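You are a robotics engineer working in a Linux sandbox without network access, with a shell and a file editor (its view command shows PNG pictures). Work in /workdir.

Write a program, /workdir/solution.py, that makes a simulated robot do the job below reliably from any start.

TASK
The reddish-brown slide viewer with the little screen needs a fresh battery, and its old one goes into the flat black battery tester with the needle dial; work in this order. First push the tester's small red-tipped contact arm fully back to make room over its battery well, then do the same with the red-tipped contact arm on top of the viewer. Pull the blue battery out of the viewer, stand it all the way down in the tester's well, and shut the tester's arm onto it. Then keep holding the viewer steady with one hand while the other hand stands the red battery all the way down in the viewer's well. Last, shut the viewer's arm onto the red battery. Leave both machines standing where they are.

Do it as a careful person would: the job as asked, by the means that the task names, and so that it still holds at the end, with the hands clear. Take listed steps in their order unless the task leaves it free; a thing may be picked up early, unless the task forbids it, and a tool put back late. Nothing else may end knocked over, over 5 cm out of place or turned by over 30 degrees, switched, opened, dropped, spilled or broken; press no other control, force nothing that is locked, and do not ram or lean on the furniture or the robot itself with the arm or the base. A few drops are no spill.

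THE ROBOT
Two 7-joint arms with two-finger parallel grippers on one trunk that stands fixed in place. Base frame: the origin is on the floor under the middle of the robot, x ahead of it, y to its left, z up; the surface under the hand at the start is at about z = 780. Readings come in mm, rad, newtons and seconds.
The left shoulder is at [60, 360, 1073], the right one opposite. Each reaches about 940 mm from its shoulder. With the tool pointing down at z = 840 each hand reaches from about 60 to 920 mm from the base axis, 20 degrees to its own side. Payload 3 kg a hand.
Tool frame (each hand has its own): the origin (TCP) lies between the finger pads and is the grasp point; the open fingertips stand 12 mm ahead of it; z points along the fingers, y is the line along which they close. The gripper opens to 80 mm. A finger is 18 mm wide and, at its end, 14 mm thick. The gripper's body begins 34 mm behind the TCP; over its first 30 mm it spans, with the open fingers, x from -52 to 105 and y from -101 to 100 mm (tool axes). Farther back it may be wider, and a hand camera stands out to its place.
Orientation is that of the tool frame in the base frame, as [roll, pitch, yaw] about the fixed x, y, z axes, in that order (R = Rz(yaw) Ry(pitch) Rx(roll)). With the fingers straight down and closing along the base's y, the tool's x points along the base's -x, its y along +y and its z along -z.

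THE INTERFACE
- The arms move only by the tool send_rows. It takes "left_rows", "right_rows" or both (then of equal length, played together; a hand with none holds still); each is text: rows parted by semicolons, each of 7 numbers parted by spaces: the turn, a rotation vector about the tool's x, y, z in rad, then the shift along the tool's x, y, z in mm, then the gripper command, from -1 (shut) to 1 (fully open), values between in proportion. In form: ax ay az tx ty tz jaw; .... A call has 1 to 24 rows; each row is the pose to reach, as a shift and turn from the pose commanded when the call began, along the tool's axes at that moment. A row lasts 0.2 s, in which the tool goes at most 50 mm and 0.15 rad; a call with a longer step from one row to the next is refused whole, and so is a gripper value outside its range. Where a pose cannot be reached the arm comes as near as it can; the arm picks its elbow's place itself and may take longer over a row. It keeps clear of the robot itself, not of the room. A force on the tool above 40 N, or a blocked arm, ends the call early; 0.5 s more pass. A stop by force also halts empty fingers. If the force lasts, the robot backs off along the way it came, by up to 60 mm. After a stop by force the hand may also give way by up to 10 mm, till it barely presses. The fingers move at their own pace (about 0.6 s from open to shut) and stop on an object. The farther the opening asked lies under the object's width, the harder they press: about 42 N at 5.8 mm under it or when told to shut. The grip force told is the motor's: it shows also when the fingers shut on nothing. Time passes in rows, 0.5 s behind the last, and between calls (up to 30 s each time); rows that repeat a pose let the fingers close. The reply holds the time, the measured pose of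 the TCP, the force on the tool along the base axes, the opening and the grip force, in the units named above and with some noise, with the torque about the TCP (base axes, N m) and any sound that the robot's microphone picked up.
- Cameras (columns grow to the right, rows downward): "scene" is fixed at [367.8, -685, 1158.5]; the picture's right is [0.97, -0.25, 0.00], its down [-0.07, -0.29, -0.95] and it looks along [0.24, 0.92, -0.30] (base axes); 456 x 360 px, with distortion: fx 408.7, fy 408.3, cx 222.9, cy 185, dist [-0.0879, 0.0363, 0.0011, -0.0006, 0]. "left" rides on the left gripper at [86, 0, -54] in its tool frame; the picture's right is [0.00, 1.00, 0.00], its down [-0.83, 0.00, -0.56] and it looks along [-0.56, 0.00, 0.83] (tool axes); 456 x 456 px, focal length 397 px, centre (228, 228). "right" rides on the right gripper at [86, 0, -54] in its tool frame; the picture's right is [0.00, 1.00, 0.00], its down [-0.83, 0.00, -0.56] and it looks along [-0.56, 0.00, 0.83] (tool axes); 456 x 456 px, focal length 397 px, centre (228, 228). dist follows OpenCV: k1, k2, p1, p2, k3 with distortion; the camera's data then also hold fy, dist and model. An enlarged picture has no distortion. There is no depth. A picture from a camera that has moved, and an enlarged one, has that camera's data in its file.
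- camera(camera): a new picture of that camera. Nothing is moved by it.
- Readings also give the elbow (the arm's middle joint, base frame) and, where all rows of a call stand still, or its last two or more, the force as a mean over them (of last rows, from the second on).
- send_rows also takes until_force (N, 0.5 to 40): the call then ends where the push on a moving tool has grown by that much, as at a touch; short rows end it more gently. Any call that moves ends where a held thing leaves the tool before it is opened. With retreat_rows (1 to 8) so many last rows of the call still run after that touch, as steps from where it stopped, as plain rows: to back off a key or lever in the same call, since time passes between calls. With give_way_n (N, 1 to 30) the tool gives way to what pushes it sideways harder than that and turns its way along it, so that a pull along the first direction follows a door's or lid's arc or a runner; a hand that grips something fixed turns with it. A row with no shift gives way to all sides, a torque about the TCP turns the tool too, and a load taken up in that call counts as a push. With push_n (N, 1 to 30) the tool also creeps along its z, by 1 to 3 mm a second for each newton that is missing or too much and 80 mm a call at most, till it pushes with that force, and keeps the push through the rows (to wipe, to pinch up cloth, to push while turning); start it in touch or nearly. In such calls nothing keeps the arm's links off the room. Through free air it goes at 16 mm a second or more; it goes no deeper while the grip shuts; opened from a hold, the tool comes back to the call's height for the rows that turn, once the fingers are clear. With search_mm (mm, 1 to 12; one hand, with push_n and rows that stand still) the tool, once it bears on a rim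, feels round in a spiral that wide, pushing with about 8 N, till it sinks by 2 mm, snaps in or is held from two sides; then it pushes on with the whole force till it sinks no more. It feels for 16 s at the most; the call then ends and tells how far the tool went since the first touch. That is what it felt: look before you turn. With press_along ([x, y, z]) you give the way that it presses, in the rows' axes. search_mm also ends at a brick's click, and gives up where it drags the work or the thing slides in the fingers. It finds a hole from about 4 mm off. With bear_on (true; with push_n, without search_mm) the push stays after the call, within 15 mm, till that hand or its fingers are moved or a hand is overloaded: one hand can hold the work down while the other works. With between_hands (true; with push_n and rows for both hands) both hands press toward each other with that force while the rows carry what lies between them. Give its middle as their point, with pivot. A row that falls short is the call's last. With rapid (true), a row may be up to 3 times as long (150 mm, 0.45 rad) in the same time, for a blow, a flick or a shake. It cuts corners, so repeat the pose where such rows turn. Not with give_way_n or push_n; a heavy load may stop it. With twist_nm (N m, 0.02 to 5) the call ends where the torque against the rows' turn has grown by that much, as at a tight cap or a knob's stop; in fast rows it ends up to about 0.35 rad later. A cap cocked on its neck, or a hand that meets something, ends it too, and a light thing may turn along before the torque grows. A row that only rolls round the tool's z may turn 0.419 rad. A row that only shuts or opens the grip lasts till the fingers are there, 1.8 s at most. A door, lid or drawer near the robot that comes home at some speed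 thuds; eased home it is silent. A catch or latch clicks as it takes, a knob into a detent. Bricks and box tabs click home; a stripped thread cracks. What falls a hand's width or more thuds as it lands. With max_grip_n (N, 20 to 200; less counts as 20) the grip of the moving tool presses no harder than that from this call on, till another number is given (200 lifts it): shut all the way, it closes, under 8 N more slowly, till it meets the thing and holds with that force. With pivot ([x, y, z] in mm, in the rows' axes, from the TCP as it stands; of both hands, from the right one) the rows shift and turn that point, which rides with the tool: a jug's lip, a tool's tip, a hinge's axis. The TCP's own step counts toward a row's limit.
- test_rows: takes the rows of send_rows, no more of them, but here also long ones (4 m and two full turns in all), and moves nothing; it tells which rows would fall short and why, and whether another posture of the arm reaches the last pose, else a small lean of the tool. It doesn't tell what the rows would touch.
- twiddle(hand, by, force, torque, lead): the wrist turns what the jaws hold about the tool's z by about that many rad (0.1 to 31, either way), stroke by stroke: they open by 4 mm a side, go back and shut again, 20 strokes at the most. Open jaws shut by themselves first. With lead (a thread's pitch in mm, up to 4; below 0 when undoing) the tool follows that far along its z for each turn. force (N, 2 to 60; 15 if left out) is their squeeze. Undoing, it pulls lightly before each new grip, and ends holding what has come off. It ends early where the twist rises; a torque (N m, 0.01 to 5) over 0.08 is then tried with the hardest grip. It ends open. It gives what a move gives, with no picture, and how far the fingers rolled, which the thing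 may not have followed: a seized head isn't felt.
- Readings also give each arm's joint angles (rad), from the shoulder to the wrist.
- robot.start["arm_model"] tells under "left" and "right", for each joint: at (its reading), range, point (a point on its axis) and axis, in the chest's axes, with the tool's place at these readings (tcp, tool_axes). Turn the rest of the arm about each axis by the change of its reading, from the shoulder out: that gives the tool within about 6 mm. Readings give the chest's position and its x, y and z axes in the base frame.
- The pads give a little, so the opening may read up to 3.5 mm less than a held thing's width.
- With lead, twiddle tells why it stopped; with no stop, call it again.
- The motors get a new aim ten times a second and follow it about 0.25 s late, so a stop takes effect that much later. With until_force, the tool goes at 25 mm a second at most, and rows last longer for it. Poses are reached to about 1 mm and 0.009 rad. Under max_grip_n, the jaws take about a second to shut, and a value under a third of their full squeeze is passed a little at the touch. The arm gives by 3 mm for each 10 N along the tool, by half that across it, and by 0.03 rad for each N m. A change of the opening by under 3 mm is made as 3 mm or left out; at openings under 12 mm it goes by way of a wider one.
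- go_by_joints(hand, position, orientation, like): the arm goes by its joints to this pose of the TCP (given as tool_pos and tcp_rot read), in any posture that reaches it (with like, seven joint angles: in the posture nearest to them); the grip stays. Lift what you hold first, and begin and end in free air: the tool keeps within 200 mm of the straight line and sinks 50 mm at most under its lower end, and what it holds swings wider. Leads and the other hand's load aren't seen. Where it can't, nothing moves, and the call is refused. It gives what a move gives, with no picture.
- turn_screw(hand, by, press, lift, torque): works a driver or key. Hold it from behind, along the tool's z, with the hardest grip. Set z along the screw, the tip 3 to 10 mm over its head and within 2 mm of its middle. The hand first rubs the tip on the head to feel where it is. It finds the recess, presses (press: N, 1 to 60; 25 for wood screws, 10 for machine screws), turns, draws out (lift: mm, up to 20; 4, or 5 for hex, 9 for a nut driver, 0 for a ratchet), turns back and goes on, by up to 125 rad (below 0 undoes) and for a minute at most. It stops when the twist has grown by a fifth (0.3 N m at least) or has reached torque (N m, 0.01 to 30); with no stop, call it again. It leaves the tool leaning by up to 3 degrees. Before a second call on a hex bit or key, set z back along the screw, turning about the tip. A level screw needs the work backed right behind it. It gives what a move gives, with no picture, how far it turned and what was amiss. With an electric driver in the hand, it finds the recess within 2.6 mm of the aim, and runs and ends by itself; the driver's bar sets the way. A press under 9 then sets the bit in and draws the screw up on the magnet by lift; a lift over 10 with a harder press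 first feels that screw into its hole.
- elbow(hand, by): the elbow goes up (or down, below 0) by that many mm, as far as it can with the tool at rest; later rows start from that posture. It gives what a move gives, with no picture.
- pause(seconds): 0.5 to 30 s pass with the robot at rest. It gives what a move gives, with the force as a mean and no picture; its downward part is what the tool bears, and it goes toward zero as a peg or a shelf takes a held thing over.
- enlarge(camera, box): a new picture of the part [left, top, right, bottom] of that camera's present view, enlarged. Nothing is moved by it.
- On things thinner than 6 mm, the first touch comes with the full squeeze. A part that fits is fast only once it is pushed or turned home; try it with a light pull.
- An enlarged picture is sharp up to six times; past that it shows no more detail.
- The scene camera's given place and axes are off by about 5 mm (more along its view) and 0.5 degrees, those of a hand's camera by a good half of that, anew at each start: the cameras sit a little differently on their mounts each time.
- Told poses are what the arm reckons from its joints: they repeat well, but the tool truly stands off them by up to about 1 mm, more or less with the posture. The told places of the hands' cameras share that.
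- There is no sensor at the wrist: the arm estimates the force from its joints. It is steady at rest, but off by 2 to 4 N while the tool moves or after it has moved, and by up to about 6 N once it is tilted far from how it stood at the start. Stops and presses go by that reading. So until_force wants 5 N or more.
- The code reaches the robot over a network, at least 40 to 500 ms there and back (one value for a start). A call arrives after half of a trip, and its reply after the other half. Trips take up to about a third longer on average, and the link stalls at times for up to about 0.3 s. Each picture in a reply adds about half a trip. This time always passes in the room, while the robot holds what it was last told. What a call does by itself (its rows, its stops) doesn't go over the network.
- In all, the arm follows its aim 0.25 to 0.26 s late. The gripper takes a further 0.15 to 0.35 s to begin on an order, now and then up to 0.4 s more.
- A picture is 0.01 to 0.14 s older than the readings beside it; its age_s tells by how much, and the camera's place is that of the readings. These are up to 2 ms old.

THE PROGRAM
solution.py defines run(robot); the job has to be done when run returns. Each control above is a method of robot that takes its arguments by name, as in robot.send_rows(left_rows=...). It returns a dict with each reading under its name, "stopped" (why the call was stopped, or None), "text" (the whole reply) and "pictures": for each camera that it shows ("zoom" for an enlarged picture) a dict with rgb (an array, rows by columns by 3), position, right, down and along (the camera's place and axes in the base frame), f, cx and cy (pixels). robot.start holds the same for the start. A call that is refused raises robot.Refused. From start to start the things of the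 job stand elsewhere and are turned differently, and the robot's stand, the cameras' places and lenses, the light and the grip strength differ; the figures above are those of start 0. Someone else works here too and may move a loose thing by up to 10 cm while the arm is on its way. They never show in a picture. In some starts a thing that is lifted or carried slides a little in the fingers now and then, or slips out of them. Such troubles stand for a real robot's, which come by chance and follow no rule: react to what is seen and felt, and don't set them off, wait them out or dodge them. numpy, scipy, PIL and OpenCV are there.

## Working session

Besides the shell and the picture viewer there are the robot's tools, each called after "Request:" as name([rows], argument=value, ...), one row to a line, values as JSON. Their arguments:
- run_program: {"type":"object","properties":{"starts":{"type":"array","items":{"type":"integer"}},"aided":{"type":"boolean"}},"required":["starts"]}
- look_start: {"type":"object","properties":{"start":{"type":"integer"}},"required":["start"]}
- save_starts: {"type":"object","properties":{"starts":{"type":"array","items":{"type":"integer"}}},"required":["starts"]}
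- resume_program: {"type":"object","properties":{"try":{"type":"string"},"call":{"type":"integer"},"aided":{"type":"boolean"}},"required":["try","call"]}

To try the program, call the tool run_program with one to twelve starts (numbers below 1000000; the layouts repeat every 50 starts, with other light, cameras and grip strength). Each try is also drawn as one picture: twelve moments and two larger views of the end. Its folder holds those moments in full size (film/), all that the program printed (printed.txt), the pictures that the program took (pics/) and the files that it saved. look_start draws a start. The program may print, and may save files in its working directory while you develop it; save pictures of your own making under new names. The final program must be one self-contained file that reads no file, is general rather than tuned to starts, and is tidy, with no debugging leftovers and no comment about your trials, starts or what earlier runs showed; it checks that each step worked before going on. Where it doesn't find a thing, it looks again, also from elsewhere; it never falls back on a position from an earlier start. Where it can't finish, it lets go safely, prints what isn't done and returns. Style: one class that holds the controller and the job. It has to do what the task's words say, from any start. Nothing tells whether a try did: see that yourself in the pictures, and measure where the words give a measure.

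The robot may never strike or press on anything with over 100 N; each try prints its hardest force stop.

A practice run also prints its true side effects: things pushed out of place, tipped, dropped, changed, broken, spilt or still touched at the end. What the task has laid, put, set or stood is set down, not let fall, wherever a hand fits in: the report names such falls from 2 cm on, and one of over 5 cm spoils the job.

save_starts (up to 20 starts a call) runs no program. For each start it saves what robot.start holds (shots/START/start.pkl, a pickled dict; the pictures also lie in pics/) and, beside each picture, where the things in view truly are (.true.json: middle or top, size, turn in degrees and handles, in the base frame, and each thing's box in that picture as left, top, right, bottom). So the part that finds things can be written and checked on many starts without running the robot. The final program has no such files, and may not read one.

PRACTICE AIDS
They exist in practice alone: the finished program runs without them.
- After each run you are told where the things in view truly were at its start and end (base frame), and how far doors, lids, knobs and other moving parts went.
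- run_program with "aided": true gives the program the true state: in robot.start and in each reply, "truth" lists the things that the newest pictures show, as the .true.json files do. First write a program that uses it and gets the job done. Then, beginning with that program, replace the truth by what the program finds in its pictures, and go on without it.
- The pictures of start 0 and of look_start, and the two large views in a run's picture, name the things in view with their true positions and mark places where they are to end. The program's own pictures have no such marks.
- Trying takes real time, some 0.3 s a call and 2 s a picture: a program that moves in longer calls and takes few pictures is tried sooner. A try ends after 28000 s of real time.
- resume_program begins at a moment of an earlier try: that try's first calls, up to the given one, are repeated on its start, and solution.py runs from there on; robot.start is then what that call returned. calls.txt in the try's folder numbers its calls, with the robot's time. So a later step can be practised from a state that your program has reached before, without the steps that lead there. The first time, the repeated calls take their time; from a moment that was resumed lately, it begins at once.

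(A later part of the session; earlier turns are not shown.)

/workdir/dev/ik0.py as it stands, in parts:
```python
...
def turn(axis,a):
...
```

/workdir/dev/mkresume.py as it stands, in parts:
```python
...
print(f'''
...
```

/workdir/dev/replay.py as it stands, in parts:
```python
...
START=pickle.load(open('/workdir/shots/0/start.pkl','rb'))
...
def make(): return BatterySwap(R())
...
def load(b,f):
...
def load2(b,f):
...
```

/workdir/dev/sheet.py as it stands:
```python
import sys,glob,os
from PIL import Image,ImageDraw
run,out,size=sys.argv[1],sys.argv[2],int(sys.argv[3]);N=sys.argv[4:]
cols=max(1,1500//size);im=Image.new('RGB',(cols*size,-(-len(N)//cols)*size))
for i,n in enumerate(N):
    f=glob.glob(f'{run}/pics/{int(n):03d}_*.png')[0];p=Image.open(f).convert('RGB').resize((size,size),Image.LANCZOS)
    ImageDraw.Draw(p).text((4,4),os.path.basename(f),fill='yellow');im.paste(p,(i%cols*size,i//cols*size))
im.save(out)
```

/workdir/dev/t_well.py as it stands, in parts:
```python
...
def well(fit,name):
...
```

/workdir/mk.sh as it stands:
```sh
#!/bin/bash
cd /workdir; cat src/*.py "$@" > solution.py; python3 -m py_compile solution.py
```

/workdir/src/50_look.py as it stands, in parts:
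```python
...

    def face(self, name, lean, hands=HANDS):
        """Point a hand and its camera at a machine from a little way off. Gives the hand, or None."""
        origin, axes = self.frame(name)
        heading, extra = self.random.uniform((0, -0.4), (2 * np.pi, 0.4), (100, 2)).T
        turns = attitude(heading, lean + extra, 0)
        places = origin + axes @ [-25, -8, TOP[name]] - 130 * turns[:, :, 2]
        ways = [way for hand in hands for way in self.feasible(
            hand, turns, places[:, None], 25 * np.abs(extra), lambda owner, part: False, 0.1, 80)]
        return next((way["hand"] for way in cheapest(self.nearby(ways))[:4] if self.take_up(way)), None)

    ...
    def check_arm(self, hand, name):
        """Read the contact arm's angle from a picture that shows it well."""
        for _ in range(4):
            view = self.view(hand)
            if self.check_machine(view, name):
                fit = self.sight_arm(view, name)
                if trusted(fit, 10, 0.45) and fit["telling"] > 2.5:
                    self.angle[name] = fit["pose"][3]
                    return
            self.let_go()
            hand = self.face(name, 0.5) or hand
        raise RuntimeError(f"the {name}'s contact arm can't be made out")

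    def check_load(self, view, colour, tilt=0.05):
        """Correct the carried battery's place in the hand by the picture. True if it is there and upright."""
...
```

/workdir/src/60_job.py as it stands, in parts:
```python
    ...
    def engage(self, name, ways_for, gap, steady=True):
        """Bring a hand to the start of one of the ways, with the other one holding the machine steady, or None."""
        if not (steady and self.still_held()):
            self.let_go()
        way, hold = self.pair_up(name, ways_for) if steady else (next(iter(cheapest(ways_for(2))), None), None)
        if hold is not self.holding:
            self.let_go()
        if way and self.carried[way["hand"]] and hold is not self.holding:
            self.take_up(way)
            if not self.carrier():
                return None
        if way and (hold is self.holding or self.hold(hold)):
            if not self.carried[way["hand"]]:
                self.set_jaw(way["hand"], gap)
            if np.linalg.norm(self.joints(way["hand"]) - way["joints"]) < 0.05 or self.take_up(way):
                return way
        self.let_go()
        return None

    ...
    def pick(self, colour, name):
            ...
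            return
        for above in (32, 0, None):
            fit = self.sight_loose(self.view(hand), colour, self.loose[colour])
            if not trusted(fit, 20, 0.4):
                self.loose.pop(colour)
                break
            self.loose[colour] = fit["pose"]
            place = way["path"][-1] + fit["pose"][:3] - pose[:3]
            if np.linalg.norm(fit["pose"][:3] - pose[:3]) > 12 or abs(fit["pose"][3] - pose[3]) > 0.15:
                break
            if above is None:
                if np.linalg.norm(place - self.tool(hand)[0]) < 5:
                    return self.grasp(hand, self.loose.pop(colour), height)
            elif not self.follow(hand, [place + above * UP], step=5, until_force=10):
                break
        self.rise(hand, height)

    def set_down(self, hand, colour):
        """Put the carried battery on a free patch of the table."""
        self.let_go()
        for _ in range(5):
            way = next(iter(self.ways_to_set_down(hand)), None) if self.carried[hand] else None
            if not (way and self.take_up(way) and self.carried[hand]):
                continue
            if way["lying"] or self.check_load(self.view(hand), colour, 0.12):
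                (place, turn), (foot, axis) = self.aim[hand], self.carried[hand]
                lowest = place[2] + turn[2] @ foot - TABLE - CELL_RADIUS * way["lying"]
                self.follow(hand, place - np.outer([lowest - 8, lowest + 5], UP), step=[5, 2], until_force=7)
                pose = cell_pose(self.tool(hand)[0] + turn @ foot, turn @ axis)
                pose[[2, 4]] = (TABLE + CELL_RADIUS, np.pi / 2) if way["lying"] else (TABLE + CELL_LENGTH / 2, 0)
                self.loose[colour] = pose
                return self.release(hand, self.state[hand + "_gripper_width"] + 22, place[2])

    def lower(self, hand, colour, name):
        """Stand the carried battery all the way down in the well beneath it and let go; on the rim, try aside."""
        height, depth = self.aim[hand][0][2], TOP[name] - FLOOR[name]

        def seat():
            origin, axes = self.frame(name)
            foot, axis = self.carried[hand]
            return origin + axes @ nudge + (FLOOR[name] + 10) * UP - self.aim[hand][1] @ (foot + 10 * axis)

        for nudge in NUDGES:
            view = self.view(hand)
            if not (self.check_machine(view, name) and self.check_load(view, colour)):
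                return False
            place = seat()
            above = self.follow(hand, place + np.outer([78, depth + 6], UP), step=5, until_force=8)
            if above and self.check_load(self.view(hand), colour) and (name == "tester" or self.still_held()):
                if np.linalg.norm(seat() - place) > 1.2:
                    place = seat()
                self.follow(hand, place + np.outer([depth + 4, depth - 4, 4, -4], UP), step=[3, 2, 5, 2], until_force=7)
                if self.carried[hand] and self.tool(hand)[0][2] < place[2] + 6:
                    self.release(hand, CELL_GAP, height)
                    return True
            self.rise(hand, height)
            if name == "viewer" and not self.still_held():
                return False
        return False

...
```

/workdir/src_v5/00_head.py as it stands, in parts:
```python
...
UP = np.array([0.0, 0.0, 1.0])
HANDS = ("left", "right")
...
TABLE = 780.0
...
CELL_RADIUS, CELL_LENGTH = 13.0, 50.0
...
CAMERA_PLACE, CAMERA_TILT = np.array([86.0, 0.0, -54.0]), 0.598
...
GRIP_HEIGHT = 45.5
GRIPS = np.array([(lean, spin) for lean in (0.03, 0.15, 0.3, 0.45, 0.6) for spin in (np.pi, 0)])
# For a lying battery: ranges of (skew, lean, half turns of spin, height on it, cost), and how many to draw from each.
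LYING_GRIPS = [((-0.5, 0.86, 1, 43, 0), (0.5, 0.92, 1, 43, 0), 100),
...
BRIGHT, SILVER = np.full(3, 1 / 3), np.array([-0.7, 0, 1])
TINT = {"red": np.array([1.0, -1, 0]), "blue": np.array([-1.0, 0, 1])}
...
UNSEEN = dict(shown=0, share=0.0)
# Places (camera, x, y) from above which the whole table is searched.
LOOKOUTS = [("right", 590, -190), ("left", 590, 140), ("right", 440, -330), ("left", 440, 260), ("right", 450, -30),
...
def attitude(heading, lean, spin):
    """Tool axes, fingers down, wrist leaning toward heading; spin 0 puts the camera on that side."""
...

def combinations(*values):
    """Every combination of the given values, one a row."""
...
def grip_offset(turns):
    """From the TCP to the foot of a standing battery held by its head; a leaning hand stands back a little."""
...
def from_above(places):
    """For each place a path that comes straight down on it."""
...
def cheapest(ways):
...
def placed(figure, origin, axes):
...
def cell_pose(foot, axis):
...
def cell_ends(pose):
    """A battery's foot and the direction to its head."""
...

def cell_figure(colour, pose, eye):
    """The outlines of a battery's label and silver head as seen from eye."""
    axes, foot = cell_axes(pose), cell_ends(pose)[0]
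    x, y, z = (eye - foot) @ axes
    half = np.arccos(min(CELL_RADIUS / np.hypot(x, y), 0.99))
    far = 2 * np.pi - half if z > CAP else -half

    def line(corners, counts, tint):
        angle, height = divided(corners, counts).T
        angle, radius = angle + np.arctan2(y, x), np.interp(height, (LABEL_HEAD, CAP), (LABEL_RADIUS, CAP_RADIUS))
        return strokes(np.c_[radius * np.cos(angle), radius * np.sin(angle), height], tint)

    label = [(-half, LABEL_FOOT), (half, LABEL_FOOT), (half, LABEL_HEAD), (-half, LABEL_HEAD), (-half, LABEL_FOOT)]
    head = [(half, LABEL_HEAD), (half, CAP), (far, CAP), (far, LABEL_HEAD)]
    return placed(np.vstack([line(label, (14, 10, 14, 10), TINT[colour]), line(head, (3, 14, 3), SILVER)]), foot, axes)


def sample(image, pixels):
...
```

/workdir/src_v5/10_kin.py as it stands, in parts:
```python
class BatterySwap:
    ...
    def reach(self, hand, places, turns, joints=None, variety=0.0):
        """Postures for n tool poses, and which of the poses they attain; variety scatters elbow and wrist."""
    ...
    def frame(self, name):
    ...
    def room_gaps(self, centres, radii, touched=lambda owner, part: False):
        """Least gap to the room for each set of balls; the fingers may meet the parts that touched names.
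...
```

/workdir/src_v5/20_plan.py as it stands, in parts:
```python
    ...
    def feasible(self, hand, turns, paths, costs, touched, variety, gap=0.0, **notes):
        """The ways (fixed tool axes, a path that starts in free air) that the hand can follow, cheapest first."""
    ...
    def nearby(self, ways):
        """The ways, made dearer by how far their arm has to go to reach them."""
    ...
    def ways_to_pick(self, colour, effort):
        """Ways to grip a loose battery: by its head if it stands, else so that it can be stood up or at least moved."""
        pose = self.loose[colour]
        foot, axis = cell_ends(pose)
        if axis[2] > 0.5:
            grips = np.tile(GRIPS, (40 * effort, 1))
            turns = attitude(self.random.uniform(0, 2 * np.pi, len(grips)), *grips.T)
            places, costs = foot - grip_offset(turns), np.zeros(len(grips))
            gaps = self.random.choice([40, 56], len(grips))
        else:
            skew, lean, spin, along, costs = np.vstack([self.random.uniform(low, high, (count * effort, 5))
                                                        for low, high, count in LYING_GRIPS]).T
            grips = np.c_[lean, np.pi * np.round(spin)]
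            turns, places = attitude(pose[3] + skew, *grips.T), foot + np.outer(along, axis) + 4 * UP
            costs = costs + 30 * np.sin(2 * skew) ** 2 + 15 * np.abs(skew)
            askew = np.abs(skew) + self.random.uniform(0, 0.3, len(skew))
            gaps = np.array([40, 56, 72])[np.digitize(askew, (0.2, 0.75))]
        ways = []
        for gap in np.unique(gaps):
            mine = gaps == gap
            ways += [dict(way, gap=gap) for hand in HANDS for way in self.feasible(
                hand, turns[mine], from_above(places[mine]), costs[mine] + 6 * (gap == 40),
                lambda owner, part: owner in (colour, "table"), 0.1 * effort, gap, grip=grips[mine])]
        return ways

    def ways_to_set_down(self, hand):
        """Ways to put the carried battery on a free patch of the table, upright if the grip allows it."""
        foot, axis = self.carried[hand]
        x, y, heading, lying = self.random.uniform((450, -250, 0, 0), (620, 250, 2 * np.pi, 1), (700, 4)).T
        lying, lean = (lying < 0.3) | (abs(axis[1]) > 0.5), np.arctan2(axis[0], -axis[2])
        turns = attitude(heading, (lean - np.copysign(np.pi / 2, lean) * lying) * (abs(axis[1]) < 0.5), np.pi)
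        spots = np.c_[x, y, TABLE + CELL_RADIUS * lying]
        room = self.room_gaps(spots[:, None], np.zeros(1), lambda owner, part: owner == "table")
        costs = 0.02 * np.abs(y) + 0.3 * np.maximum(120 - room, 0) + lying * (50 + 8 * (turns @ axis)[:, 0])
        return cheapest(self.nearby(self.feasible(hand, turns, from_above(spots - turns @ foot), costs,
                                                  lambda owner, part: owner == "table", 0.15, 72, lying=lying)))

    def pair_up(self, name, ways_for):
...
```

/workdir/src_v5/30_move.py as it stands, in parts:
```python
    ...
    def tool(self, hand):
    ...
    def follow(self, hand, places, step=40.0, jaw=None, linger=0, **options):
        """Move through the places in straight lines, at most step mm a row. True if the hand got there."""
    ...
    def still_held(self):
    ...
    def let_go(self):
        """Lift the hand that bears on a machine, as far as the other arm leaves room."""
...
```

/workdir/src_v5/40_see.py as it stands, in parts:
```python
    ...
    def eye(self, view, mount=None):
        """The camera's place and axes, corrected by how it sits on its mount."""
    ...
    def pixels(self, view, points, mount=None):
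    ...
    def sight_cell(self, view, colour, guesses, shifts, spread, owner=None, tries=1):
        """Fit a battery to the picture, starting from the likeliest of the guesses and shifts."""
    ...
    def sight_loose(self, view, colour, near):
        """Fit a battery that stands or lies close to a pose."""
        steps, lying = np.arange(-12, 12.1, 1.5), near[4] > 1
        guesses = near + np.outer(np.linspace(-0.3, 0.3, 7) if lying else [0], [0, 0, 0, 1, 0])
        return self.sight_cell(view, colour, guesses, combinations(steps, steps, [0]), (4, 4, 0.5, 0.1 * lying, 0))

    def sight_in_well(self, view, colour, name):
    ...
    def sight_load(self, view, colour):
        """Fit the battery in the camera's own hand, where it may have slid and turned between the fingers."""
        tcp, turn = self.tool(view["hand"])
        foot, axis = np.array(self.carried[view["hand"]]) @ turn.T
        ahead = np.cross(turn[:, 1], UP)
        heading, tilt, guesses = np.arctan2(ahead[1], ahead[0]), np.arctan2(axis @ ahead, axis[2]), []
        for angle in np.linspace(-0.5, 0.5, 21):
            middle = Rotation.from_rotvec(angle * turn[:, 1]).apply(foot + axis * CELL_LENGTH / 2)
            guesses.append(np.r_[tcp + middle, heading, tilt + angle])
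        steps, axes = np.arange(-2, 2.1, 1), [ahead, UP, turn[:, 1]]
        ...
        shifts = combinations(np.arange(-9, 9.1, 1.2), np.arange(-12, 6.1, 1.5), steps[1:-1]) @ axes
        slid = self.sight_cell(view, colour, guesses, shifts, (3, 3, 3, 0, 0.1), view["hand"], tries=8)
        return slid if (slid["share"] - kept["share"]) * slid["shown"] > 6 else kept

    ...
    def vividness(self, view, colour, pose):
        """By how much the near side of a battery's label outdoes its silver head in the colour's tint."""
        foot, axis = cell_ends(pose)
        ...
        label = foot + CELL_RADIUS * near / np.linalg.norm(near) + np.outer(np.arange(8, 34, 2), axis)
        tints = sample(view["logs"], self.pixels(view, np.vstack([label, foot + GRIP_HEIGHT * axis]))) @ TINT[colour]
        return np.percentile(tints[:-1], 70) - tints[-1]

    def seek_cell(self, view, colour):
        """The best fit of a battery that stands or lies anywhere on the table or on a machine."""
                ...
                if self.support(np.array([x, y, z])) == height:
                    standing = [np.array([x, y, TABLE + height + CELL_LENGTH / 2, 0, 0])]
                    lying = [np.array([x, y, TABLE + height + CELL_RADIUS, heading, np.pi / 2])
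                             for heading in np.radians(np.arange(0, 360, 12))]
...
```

View /tmp/s2.png

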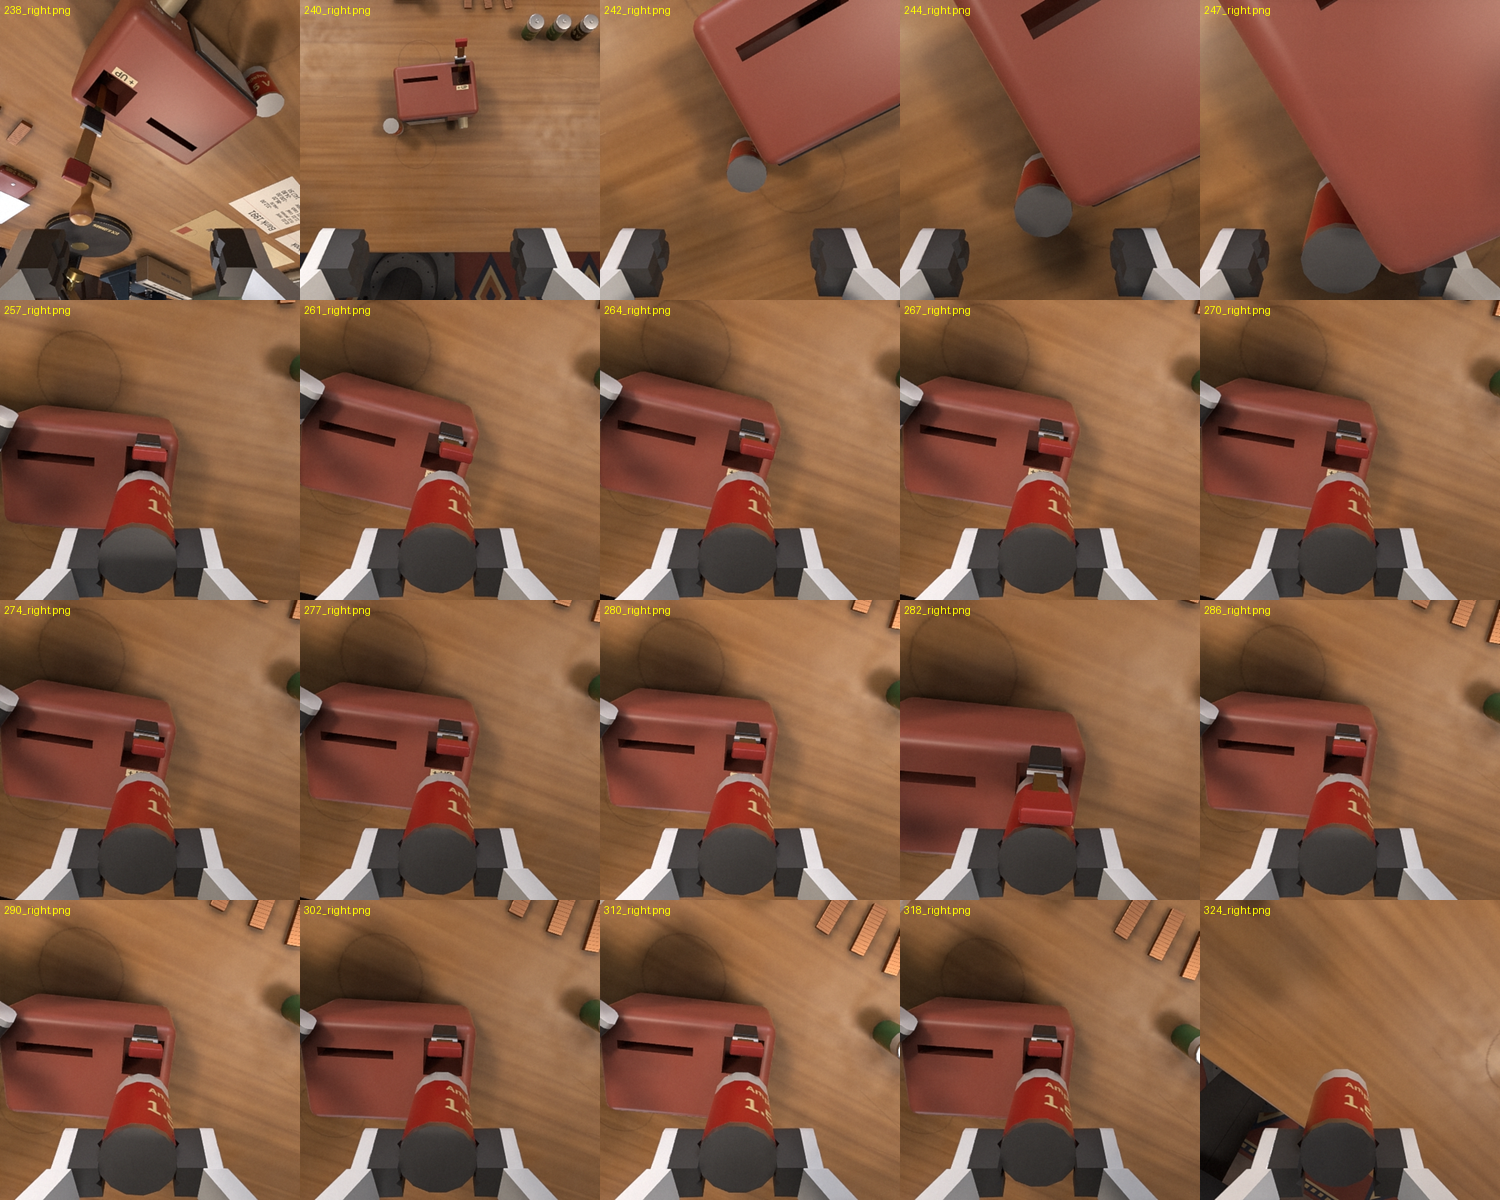

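```bash
cd /workdir && python3 dev/sheet.py runs/028_start40 /tmp/s3.png 375 328 330 332 334; cat dev/replay.py; echo ----; cat dev/t_cells.py; ls runs/029_start40/*.pkl | tail -12
```

```text
import sys,pickle,glob,re,numpy as np,cv2,time
sys.path.insert(0,'/workdir')
import solution as S
from solution import *
START=pickle.load(open('/workdir/shots/0/start.pkl','rb'))
class R:
    start=START
    class Refused(Exception): pass
def make(): return BatterySwap(R())
def truth_pose(T,name):
    w=[t for t in T if t['name'].endswith('well') and name in t['name']]
    return np.array([*w[0]['top'][:2],780,np.radians(w[0]['yaw'])]) if w else None
def load(b,f):
    d=pickle.load(open(f,'rb'));b.state=dict(START,**d['state']);T=d['truth']
    for name in('viewer','tester'):
        p=truth_pose(T,name)
        if p is not None:
            b.machine[name]=p
            b.loaded[name]=any(t['name']=='battery' and np.hypot(*(t['centre'][:2]-p[:2]))<5 and t['centre'][2]<780+FLOOR[name]+28 for t in T)
        for t in T:
            if t['name']==name+' contact arm': b.angle[name]=np.radians(t['now'])
    b.robot.camera=lambda camera:dict(pictures={camera:d['pic']})
    return d,b.view(d['hand'])
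def draw(b,view,lines,mask=None,good=None,s=2):
    im=cv2.resize(view['rgb'].astype('u1'),None,fx=s,fy=s,interpolation=cv2.INTER_CUBIC)
    if mask is not None: lines=lines[mask]
    P=(b.pixels(view,lines[:,:2].mean(1))+.5)*s-.5
    for i,p in enumerate(P): cv2.circle(im,(int(round(p[0]*16)),int(round(p[1]*16))),20,(0,255,0) if good is None or good[i]>.3 else (255,0,255),-1,cv2.LINE_AA,4)
    return im
def sheet(f,ims,cols):
    ims=list(ims)
    while len(ims)%cols: ims.append(ims[0]*0)
    cv2.imwrite(f,np.vstack([np.hstack(ims[i:i+cols]) for i in range(0,len(ims),cols)])[...,::-1])
def wrap(a): return (a+np.pi)%(2*np.pi)-np.pi
def load2(b,f):
    d=pickle.load(open(f,'rb'));b.state=dict(START,**d['state'])
    for k,v in d['me'].items(): setattr(b,k,v)
    b.robot.camera=lambda camera:dict(pictures={camera:d['pic']})
    return d,b.view(d['hand'])
def crop(b,view,figs,centre,half=70,s=4):
    c=np.rint(b.pixels(view,centre[None])[0]).astype(int);M=np.array([[s,0,-(c[0]-half-.5)*s-.5],[0,s,-(c[1]-half-.5)*s-.5]],float)
    im=cv2.warpAffine((255*(view['rgb']/255)**.6).astype('u1'),M,(2*half*s,2*half*s),flags=cv2.INTER_CUBIC)
    for lines,col in figs:
        for p in b.pixels(view,lines[:,:2].mean(1))@M[:,:2].T+M[:,2]: cv2.circle(im,(int(round(p[0]*16)),int(round(p[1]*16))),22,col,-1,cv2.LINE_AA,4)
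    return im
----
from replay import *
rows=[]
for f in sorted(sum([glob.glob(f'/workdir/runs/{a}*/*_{t}.pkl') for a in sys.argv[2:] for t in('lower','pick','set_down')],[])):
    b=make();d,v=load2(b,f);h=d['hand'];c='red' if b.loaded['tester'] else 'blue'
    if d['tag']=='pick': fit=b.sight_loose(v,c,b.loose[c])
    elif b.carried[h]: fit=b.sight_load(v,c)
    else: continue
    B=[t for t in d['truth'] if t['name']=='battery'];t=min(B,key=lambda t:np.linalg.norm(t['centre']-fit['pose'][:3]))
    rows.append((d['tag'][:4]+c,fit['shown'],fit['share'],np.linalg.norm(t['centre']-fit['pose'][:3]),abs(abs(np.degrees(fit['pose'][4]))-t['tilt']),f[-30:]))
for k in sorted({r[0] for r in rows}):
    G=[r for r in rows if r[0]==k];a=np.array([r[1:5] for r in G]);print(k,len(G),*[np.percentile(a[:,i],[0,10,50,90,100]).round(2) for i in range(4)],max(G,key=lambda r:r[4])[5])
runs/029_start40/29_right_check_arm.pkl
runs/029_start40/30_right_check_arm.pkl
runs/029_start40/31_right_pick.pkl
runs/029_start40/32_right_pick.pkl
runs/029_start40/33_right_pick.pkl
runs/029_start40/34_left_hold.pkl
runs/029_start40/35_right_lower.pkl
runs/029_start40/36_right_lower.pkl
runs/029_start40/37_right_insert.pkl
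runs/029_start40/38_right_swing.pkl
runs/029_start40/39_right_check_arm.pkl
runs/029_start40/40_right_check_arm.pkl
```

View /tmp/s3.png

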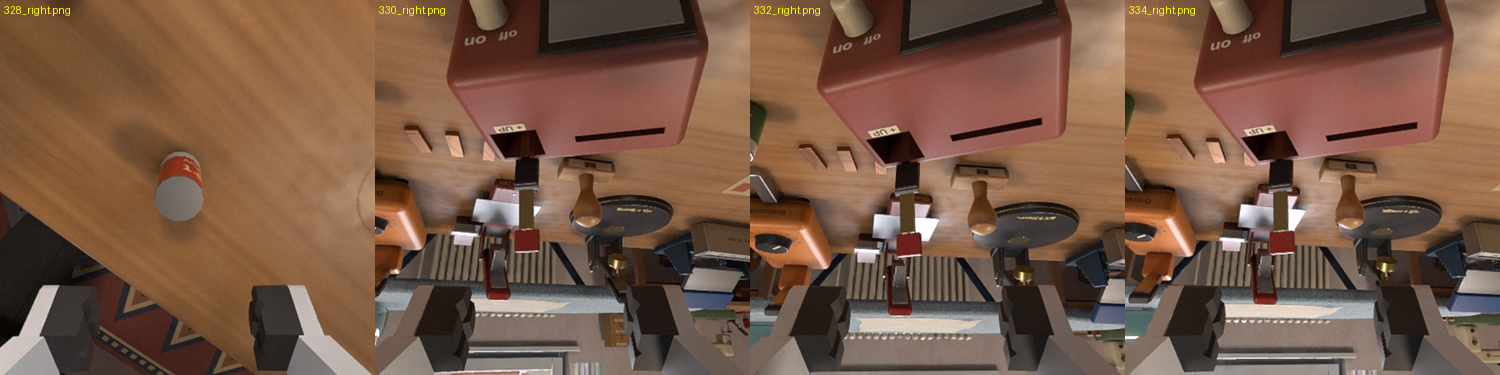

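```bash
cd /workdir && cp -r src src_v6 && python3 - <<'E'
def sub(f,a,b):
    f='src/'+f;s=open(f).read();assert s.count(a)==1,(f,a,s.count(a));open(f,'w').write(s.replace(a,b))
sub('00_head.py','''# For a lying battery: ranges''','''# Grips from which a battery that stands on its head can be laid down.
TIPPING_GRIPS = np.array([(0.68, 0), (1.12, np.pi)])
# For a lying battery: ranges''')
sub('00_head.py','''def cell_figure(colour, pose, eye):
    """The outlines of a battery's label and silver head as seen from eye."""''','''def lies(pose):
    return abs(np.cos(pose[4])) < 0.5


def upended(pose):
    return np.r_[pose[:4], np.pi - pose[4]]


def rest_height(tilt):
    """How high a battery's middle is above what it rests on."""
    return CELL_RADIUS * np.abs(np.sin(tilt)) + CELL_LENGTH / 2 * np.abs(np.cos(tilt))


def cell_figure(colour, pose, eye):
    """The outlines of a battery's label, silver head and, where that shows, silver base as seen from eye."""''')
sub('00_head.py','''    return placed(np.vstack([line(label, (14, 10, 14, 10), TINT[colour]), line(head, (3, 14, 3), SILVER)]), foot, axes)
''','''    base = [(2 * np.pi - half if z < 0 else half, 0), (half, 0)]
    lines = [line(label, (14, 10, 14, 10), TINT[colour]), line(head, (3, 14, 3), SILVER), line(base, (14,), SILVER)]
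    return placed(np.vstack(lines), foot, axes)
''')
sub('20_plan.py','''        """Ways to grip a loose battery: by its head if it stands, else so that it can be stood up or at least moved."""
        pose = self.loose[colour]
        foot, axis = cell_ends(pose)
        if axis[2] > 0.5:
            grips = np.tile(GRIPS, (40 * effort, 1))
            turns = attitude(self.random.uniform(0, 2 * np.pi, len(grips)), *grips.T)
            places, costs = foot - grip_offset(turns), np.zeros(len(grips))
            gaps = self.random.choice([40, 56], len(grips))
        else:
''','''        """Ways to grip a loose battery so that it can be stood up, else laid down or at least moved to free room."""
        pose = self.loose[colour]
        foot, axis = cell_ends(pose)

        def touched(owner, part):
            return owner in (colour, "table")

        if not lies(pose):
            grips = np.tile(GRIPS if axis[2] > 0 else np.vstack([GRIPS[:4], *[TIPPING_GRIPS] * 3]), (40 * effort, 1))
            turns = attitude(self.random.uniform(0, 2 * np.pi, len(grips)), *grips.T)
            places = pose[:3] - CELL_LENGTH / 2 * UP - grip_offset(turns)
            costs = 50.0 * (axis[2] < 0) * (grips[:, 0] < TIPPING_GRIPS[:, 0].min())
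            gaps = self.random.choice([40, 56], len(grips))
        else:
''')
sub('20_plan.py','''        ways = []
        for gap in np.unique(gaps):
            mine = gaps == gap
            ways += [dict(way, gap=gap) for hand in HANDS for way in self.feasible(
                hand, turns[mine], from_above(places[mine]), costs[mine] + 6 * (gap == 40),
                lambda owner, part: owner in (colour, "table"), 0.1 * effort, gap, grip=grips[mine])]
        return ways
''','''        sightlines = np.linspace(pose[:3], places + turns @ CAMERA_PLACE, 7, axis=1)[:, 1:]
        costs, ways = costs + 6 * (gaps == 40) + 25 * (self.room_gaps(sightlines, np.zeros(6), touched) < 8), []
        for gap in np.unique(gaps):
            mine = gaps == gap
            ways += [dict(way, gap=gap) for hand in HANDS for way in self.feasible(
                hand, turns[mine], from_above(places[mine]), costs[mine], touched, 0.1 * effort, gap, grip=grips[mine])]
        return ways
''')
sub('20_plan.py','''        """Ways to put the carried battery on a free patch of the table, upright if the grip allows it."""
        foot, axis = self.carried[hand]
        x, y, heading, lying = self.random.uniform((450, -250, 0, 0), (620, 250, 2 * np.pi, 1), (700, 4)).T
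        lying, lean = (lying < 0.3) | (abs(axis[1]) > 0.5), np.arctan2(axis[0], -axis[2])
        turns = attitude(heading, (lean - np.copysign(np.pi / 2, lean) * lying) * (abs(axis[1]) < 0.5), np.pi)
        spots = np.c_[x, y, TABLE + CELL_RADIUS * lying]
        room = self.room_gaps(spots[:, None], np.zeros(1), lambda owner, part: owner == "table")
        costs = 0.02 * np.abs(y) + 0.3 * np.maximum(120 - room, 0) + lying * (50 + 8 * (turns @ axis)[:, 0])
        return cheapest(self.nearby(self.feasible(hand, turns, from_above(spots - turns @ foot), costs,
                                                  lambda owner, part: owner == "table", 0.15, 72, lying=lying)))
''','''        """Ways to put the carried battery on a free patch of the table, as near upright as the grip allows."""
        foot, axis = self.carried[hand]
        x, y, heading = self.random.uniform((450, -250, 0), (620, 250, 2 * np.pi), (1000, 3)).T
        crosswise, lean = abs(axis[1]) > 0.5, np.arctan2(axis[0], -axis[2])
        tilts = self.random.choice([np.pi / 2] if crosswise else [0, np.pi / 2, np.pi], len(x))
        turns = attitude(heading, 0 if crosswise else lean - np.copysign(tilts, lean), np.pi)
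        spots = np.c_[x, y, TABLE + rest_height(tilts)]
        room = self.room_gaps(spots[:, None], np.zeros(1), lambda owner, part: owner == "table")
        costs = 0.02 * np.abs(y) + 0.3 * np.maximum(120 - room, 0) + 32 * tilts + 8 * (turns @ axis)[:, 0]
        paths = from_above(spots - turns @ (foot + axis * CELL_LENGTH / 2))
        return cheapest(self.nearby(self.feasible(hand, turns, paths, costs, lambda owner, part: owner == "table",
                                                  0.15, 72, tilt=tilts)))
''')
sub('40_see.py','''        """Fit a battery that stands or lies close to a pose."""
        steps, lying = np.arange(-12, 12.1, 1.5), near[4] > 1
        guesses = near + np.outer(np.linspace(-0.3, 0.3, 7) if lying else [0], [0, 0, 0, 1, 0])
        return self.sight_cell(view, colour, guesses, combinations(steps, steps, [0]), (4, 4, 0.5, 0.1 * lying, 0))
''','''        """Fit a battery that lies close to a pose, or stands there on either end."""
        steps, lying = np.arange(-12, 12.1, 1.5), lies(near)
        guesses = near + np.outer(np.linspace(-0.3, 0.3, 7), [0, 0, 0, 1, 0]) if lying else [near, upended(near)]
        return self.sight_cell(view, colour, guesses, combinations(steps, steps, [0]), (4, 4, 0.5, 0.1 * lying, 0),
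                               tries=2)
''')
sub('40_see.py','''        """Fit the battery in the camera's own hand, where it may have slid and turned between the fingers."""''',
'''        """Fit the battery in the camera's own hand, where it may have slid and turned, or be upside down."""''')
sub('40_see.py','''        slid = self.sight_cell(view, colour, guesses, shifts,''','''        guesses.append(upended(guesses[10]))
        slid = self.sight_cell(view, colour, guesses, shifts,''')
sub('40_see.py','''outdoes its silver head in''','''outdoes its silver top in''')
sub('40_see.py','''        tints = sample(view["logs"], self.pixels(view, np.vstack([label, foot + GRIP_HEIGHT * axis]))) @ TINT[colour]
''','''        top = foot + GRIP_HEIGHT * axis * (axis[2] > -0.5)
        tints = sample(view["logs"], self.pixels(view, np.vstack([label, top]))) @ TINT[colour]
''')
sub('40_see.py','''                    standing = [np.array([x, y, TABLE + height + CELL_LENGTH / 2, 0, 0])]
''','''                    standing = [np.array([x, y, TABLE + height + CELL_LENGTH / 2, 0, tilt]) for tilt in (0, np.pi)]
''')
sub('50_look.py','''    def face(self, name, lean, hands=HANDS):
        """Point a hand and its camera at a machine from a little way off. Gives the hand, or None."""
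        origin, axes = self.frame(name)
        heading, extra = self.random.uniform((0, -0.4), (2 * np.pi, 0.4), (100, 2)).T
        turns = attitude(heading, lean + extra, 0)
''','''    def face(self, name, lean, hands=HANDS, sector=ALL_ROUND):
        """Point a hand and its camera at a machine from a sector of the machine's frame. Gives the hand, or None."""
        origin, axes = self.frame(name)
        heading, extra = self.random.uniform((sector[0], -0.4), (sector[1], 0.4), (100, 2)).T
        turns = axes @ attitude(heading, lean + extra, 0)
''')
sub('50_look.py','''        """Read the contact arm's angle from a picture that shows it well."""
        for _ in range(4):
            view = self.view(hand)
''','''        """Read the contact arm's angle from a picture that shows it well, from one side after another if need be."""
        for sector in (None, *ARM_SECTORS):
            if sector:
                self.let_go()
                hand = self.face(name, 0.5, sector=sector) or hand
            view = self.view(hand)
''')
sub('50_look.py','''                    return
            self.let_go()
            hand = self.face(name, 0.5) or hand
''','''                    return
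''')
sub('00_head.py','''# Places (camera, x, y) from''','''# Ranges of bearings in a machine's frame from which its contact arm is looked at.
ALL_ROUND = (0, 2 * np.pi)
ARM_SECTORS = [ALL_ROUND, (-0.6, 0.6), (2.5, 3.7), (-2.5, -0.6), (0.6, 2.5), ALL_ROUND]
# Places (camera, x, y) from''')
sub('60_job.py','''abs(fit["pose"][3] - pose[3]) > 0.15:''','''np.abs(fit["pose"] - pose)[3:].max() > 0.15:''')
sub('60_job.py','''            if way["lying"] or self.check_load(self.view(hand), colour, 0.12):
                (place, turn), (foot, axis) = self.aim[hand], self.carried[hand]
                lowest = place[2] + turn[2] @ foot - TABLE - CELL_RADIUS * way["lying"]
                self.follow(hand, place - np.outer([lowest - 8, lowest + 5], UP), step=[5, 2], until_force=7)
                pose = cell_pose(self.tool(hand)[0] + turn @ foot, turn @ axis)
                pose[[2, 4]] = (TABLE + CELL_RADIUS, np.pi / 2) if way["lying"] else (TABLE + CELL_LENGTH / 2, 0)
                self.loose[colour] = pose
''','''            if way["tilt"] or self.check_load(self.view(hand), colour, 0.12):
                (place, turn), (foot, axis) = self.aim[hand], self.carried[hand]
                pose, rest = cell_pose(place + turn @ foot, turn @ axis), TABLE + rest_height(way["tilt"])
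                self.follow(hand, place + np.outer(rest - pose[2] + [8, -5], UP), step=[5, 2], until_force=7)
                self.loose[colour] = np.r_[pose[:2], rest, pose[3], way["tilt"]]
''')
sub('60_job.py','''            if name == "viewer" and not self.still_held():
                return False
''','''            if not above or name == "viewer" and not self.still_held():
                return False
''')
E
./mk.sh && awk 'length>120' src/*.py | wc -l
cat > dev/t_flip.py <<'E'
from replay import *
import json
from PIL import Image
b=make();d,v=load2(b,'/workdir/runs/029_start40/35_right_lower.pkl');tc,tu=b.tool('right');M=tu.T@v['axes'];C=(v['place']-tc)@tu
base=pickle.load(open('/workdir/runs/029_start40/31_right_pick.pkl','rb'))
def fake(n,width):
    j=json.load(open(f'/workdir/runs/028_start40/pics/{n}_right.json'));j['rgb']=np.array(Image.open(f'/workdir/runs/028_start40/pics/{n}_right.png').convert('RGB'))
    A=Rotation.from_matrix(np.stack([j[k] for k in('right','down','along')],1)).as_matrix();turn=A@M.T;tcp=np.array(j['position'])-turn@C
    b.state=dict(START,**base['state']);q,_=b.reach('right',tcp[None],turn[None])
    b.state.update({'right_tool_pos':tcp,'right_tcp_rot':Rotation.from_matrix(turn).as_euler('xyz'),'right_joint angles':q[0],'right_gripper_width':width,'left_joint angles':b.rest['left']})
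    b.robot.camera=lambda camera:dict(pictures={camera:j});return b.view('right')
F=lambda f:'shown %3.0f share %.2f %s'%(f['shown'],f['share'],np.round(f.get('pose',0),2))
b.carried={h:None for h in HANDS};b.loose={}
for n,w in((138,0),(140,0),(154,56),(240,56),(238,56),(328,47)):
    t=time.time();f=b.seek_cell(fake(n,w),'red');print('seek',n,F(f),'%.1fs'%(time.time()-t))
    if n==140: P=f['pose']
for n in(144,146,148,159,161,163,171,173,242,244,247):
    v=fake(n,56);s=np.arange(-12,12.1,1.5);S_=combinations(s,s,[0])
    print('loose',n,*[F(b.sight_cell(v,'red',[np.r_[P[:4],t]],S_,(4,4,.5,0,0))) for t in(0,np.pi)],sep=' | ')
for n in(257,261,270,282,302,324):
    v=fake(n,25);tcp,turn=b.tool('right');b.carried['right']=(grip_offset(turn)@turn,UP@turn);f=b.sight_load(v,'red')
    print('load',n,F(f),'foot off',np.round(cell_ends(f['pose'])[0]-tcp,1),'tcp',tcp.round(1),'lean %.2f'%np.arccos(-turn[2,2]))
E
cd dev && export OMP_NUM_THREADS=1 && python3 t_flip.py
```

```text
0
seek 138 shown   0 share 0.00 [ 627.  -217.5  805.     0.     0. ] 2.4s
seek 140 shown  43 share 0.82 [629.94 -98.25 804.8    0.     0.  ] 2.1s
seek 154 shown  50 share 0.20 [ 813.77 -103.19  792.91    2.32    1.57] 1.9s
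seek 240 shown  44 share 0.79 [629.83 -98.26 804.79   0.     0.  ] 2.0s
seek 238 shown  53 share 0.77 [ 628.65 -100.74  805.3     0.      3.14] 2.5s
seek 328 shown  81 share 0.68 [496.89  -5.89 804.63   0.     3.14] 2.0s
loose | 144 | shown  44 share 0.48 [627.67 -99.35 804.86   0.     0.  ] | shown  50 share 0.64 [ 628.65 -100.73  804.61    0.      3.14]
loose | 146 | shown  40 share 0.52 [627.4  -98.97 804.88   0.     0.  ] | shown  39 share 0.69 [ 628.82 -100.62  804.58    0.      3.14]
loose | 148 | shown  16 share 0.54 [627.14 -99.18 804.86   0.     0.  ] | shown  17 share 0.59 [ 629.06 -100.86  804.63    0.      3.14]
loose | 159 | shown  46 share 0.54 [627.97 -99.95 804.84   0.     0.  ] | shown  55 share 0.56 [ 628.46 -101.19  804.6     0.      3.14]
loose | 161 | shown  50 share 0.41 [627.75 -99.62 804.82   0.     0.  ] | shown  57 share 0.54 [ 628.31 -101.09  804.54    0.      3.14]
loose | 163 | shown  42 share 0.37 [627.66 -99.06 804.83   0.     0.  ] | shown  49 share 0.45 [ 628.32 -100.91  804.42    0.      3.14]
loose | 171 | shown  42 share 0.83 [629.96 -98.28 804.77   0.     0.  ] | shown  53 share 0.69 [ 629.04 -100.45  804.81    0.      3.14]
loose | 173 | shown  43 share 0.53 [627.48 -99.17 804.88   0.     0.  ] | shown  40 share 0.67 [ 628.53 -100.64  804.59    0.      3.14]
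loose | 242 | shown  46 share 0.52 [624.91 -98.19 804.82   0.     0.  ] | shown  51 share 0.81 [ 628.57 -100.49  804.67    0.      3.14]
loose | 244 | shown  40 share 0.55 [626.53 -99.16 804.82   0.     0.  ] | shown  43 share 0.81 [ 628.93 -100.73  804.9     0.      3.14]
loose | 247 | shown  26 share 0.62 [621.88 -95.62 804.83   0.     0.  ] | shown  31 share 0.87 [ 629.14 -100.96  804.92    0.      3.14]
load 257 shown  82 share 0.62 [ 711.21 -211.12  933.96   -2.93    3.14] foot off [7.2 1.6 3.8] tcp [ 704.1 -212.7  955.1] lean 0.30
load 261 shown  72 share 0.62 [ 715.48 -209.7   941.89   -2.78    3.02] foot off [7.  2.5 2.6] tcp [ 711.3 -211.1  964.1] lean 0.17
load 270 shown  70 share 0.64 [ 720.75 -211.13  941.37   -2.78    3.03] foot off [6.2 2.2 2.5] tcp [ 717.3 -212.3  963.7] lean 0.17
load 282 shown  59 share 0.43 [ 7.2821e+02 -2.1174e+02  8.9460e+02 -2.7700e+00 -2.3000e-01] foot off [ -2.   -0.6 -41.4] tcp [ 724.8 -213.2  911.6] lean 0.17
load 302 shown  74 share 0.77 [ 737.45 -210.01  937.4    -2.74    3.04] foot off [6.9 3.1 2.8] tcp [ 732.8 -212.1  959.5] lean 0.22
load 324 shown  75 share 0.79 [497.83  -3.72 892.44  -2.39   3.06] foot off [5.8 5.5 1.4] tcp [493.5  -7.8 916. ] lean 0.22
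```

```bash
cd /workdir/dev && export OMP_NUM_THREADS=1 && cat > t_margin.py <<'E'
from replay import *
rows=[];s=np.arange(-12,12.1,1.5);S_=combinations(s,s,[0])
for f in sorted(sum([glob.glob(f'/workdir/runs/{a}*/*_pick.pkl') for a in sys.argv[1:]],[])):
    b=make();d,v=load2(b,f);c='red' if b.loaded['tester'] else 'blue';P=b.loose[c]
    if P[4]>1: continue
    u,i=[b.sight_cell(v,c,[np.r_[P[:4],t]],S_,(4,4,.5,0,0)) for t in(0,np.pi)]
    if u['share']>.2: rows.append((u['share']-i['share'],u['share'],i['share'],u['shown'],f[-32:]))
rows.sort();print(len(rows));[print('%.2f %.2f %.2f %.0f %s'%r) for r in rows[:8]]
E
(python3 t_cells.py x 022 024 027 > /tmp/a.txt &  python3 t_margin.py 013 014 022 024 027 > /tmp/b.txt; wait); cat /tmp/a.txt /tmp/b.txt
```

```text
loweblue 72 [20.   28.2  55.53 59.   62.  ] [0.38 0.46 0.66 0.88 0.92] [0.06 0.73 1.51 2.58 3.32] [0.   0.01 0.11 0.77 1.  ] 022_start63/24_right_lower.pkl
lowered 74 [21.  32.3 56.  59.  66. ] [0.49 0.58 0.73 0.86 0.91] [0.39 0.69 1.38 2.47 4.85] [0.   0.01 0.22 0.89 4.15] 27_start120/34_right_lower.pkl
pickred 133 [17.   61.23 67.99 68.   82.  ] [0.   0.68 0.79 0.85 1.  ] [ 0.27  0.47  1.14  2.2  92.7 ] [  0.   0.   0.   0. 180.] s/024_start82/28_left_pick.pkl
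186
0.03 1.00 0.97 17 ns/027_start105/30_left_pick.pkl
0.19 1.00 0.81 6 uns/014_start55/53_left_pick.pkl
0.20 0.73 0.53 57 ns/022_start76/29_right_pick.pkl
0.26 0.69 0.43 54 s/027_start112/27_right_pick.pkl
0.27 0.76 0.49 57 ns/027_start124/29_left_pick.pkl
0.28 0.62 0.34 64 s/027_start112/28_right_pick.pkl
0.29 0.70 0.41 57 uns/024_start88/28_left_pick.pkl
0.29 0.67 0.37 58 ns/014_start68/45_right_pick.pkl
```

```bash
cd /workdir && python3 dev/mkresume.py runs/029_start40/31_right_pick.pkl "b.loose={}
b.bring('red','viewer')
b.swing('viewer',False)
b.stand_clear('red')" > /tmp/ov.py && ./mk.sh /tmp/ov.py
```

```text
(no output)
```

Request:
resume_program(try="028_start40", call=108, aided=true)

```text
start 40: the program ran to its end; ended at 327 s after 71 calls; force stops 0; side effects: none; picture: runs/030_start40/film.png
truly, at the start (base frame, mm): tester contact arm middle [577.0, 140.0, 846.0], turned to -0.0 degrees (shut 0.0, open 100.0); viewer contact arm middle [696.0, -214.0, 877.0], turned to 1.8 degrees (shut 0.0, open 100.0); battery middle [703.0, -214.0, 850.0], turned 96.0 degrees; tester well top [585.0, 140.0, 795.0], turned -90.0 degrees; slide viewer middle [682.0, -175.0, 827.0], turned -84.0 degrees; battery middle [499.0, 78.0, 805.0], turned 158.0 degrees; viewer battery well top [703.0, -214.0, 825.0], turned -84.0 degrees; viewer switch middle [635.0, -218.0, 816.0], turned to 0.0 degrees (shut 0.0, open 60.0); test key middle [560.0, 202.0, 824.0], slid to -0.0 (shut 0.0, open 4.0); rechargeable battery middle [800.0, -340.0, 805.0], turned -71.0 degrees; battery tester middle [580.0, 180.0, 812.0], turned -90.0 degrees; rechargeable battery middle [800.0, -385.0, 805.0], turned -180.0 degrees; old statement middle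 [722.0, 160.0, 780.0], turned -92.0 degrees; battery middle [800.0, -430.0, 805.0], turned -157.0 degrees; seed envelope middle [850.0, 160.0, 780.0], turned -89.0 degrees; book plate middle [722.0, 335.0, 780.0], turned -88.0 degrees
truly, at the end (base frame, mm): tester contact arm middle [577.0, 142.0, 847.0], turned to 1.4 degrees (shut 0.0, open 100.0); viewer contact arm middle [697.0, -215.0, 877.0], turned to 1.4 degrees (shut 0.0, open 100.0); battery middle [585.0, 141.0, 820.0], turned 77.0 degrees; tester well top [585.0, 142.0, 795.0], turned -90.0 degrees; slide viewer middle [682.0, -175.0, 827.0], turned -84.0 degrees; battery middle [703.0, -213.0, 850.0], turned -147.0 degrees; viewer battery well top [704.0, -214.0, 825.0], turned -84.0 degrees; stamp pad middle [550.0, 550.0, 787.0], turned 90.0 degrees; test key middle [560.0, 204.0, 824.0], slid to -0.0 (shut 0.0, open 4.0); tare key middle [702.0, 486.0, 805.0], slid to -0.0 (shut 0.0, open 4.0); viewer switch middle [635.0, -219.0, 816.0], turned to 0.0 degrees (shut 0.0, open 60.0); battery tester middle [580.0, 182.0, 812.0], turned -90.0 degrees
truly, parts that move: tester contact arm turns from 0 (shut) to 100 (open) degrees: -0 at the start, -0 to 100 on the way, 1.4 at the end; viewer contact arm turns from 0 (shut) to 100 (open) degrees: 1.8 at the start, 1.1 to 100 on the way, 1.4 at the end; viewer switch turns from 0 (shut) to 60 (open) degrees: 0 at the start, 0 to 0 on the way, 0 at the end; test key slides from 0 (shut) to 4 (open) mm: -0 at the start, -0 to -0 on the way, -0 at the end; sorting table left drawer slides from 0 (shut) to 288 (open) mm: 0 at the start, 0 to 0 on the way, 0 at the end; tare key slides from 0 (shut) to 4 (open) mm: -0 at the start, -0 to -0 on the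 way, -0 at the end; sorting table middle drawer slides from 0 (shut) to 288 (open) mm: 0 at the start, 0 to 0 on the way, 0 at the end; desk stapler lever turns from 0 (shut) to 36 (open) degrees: -0 at the start, -0 to -0 on the way, -0 at the end
```

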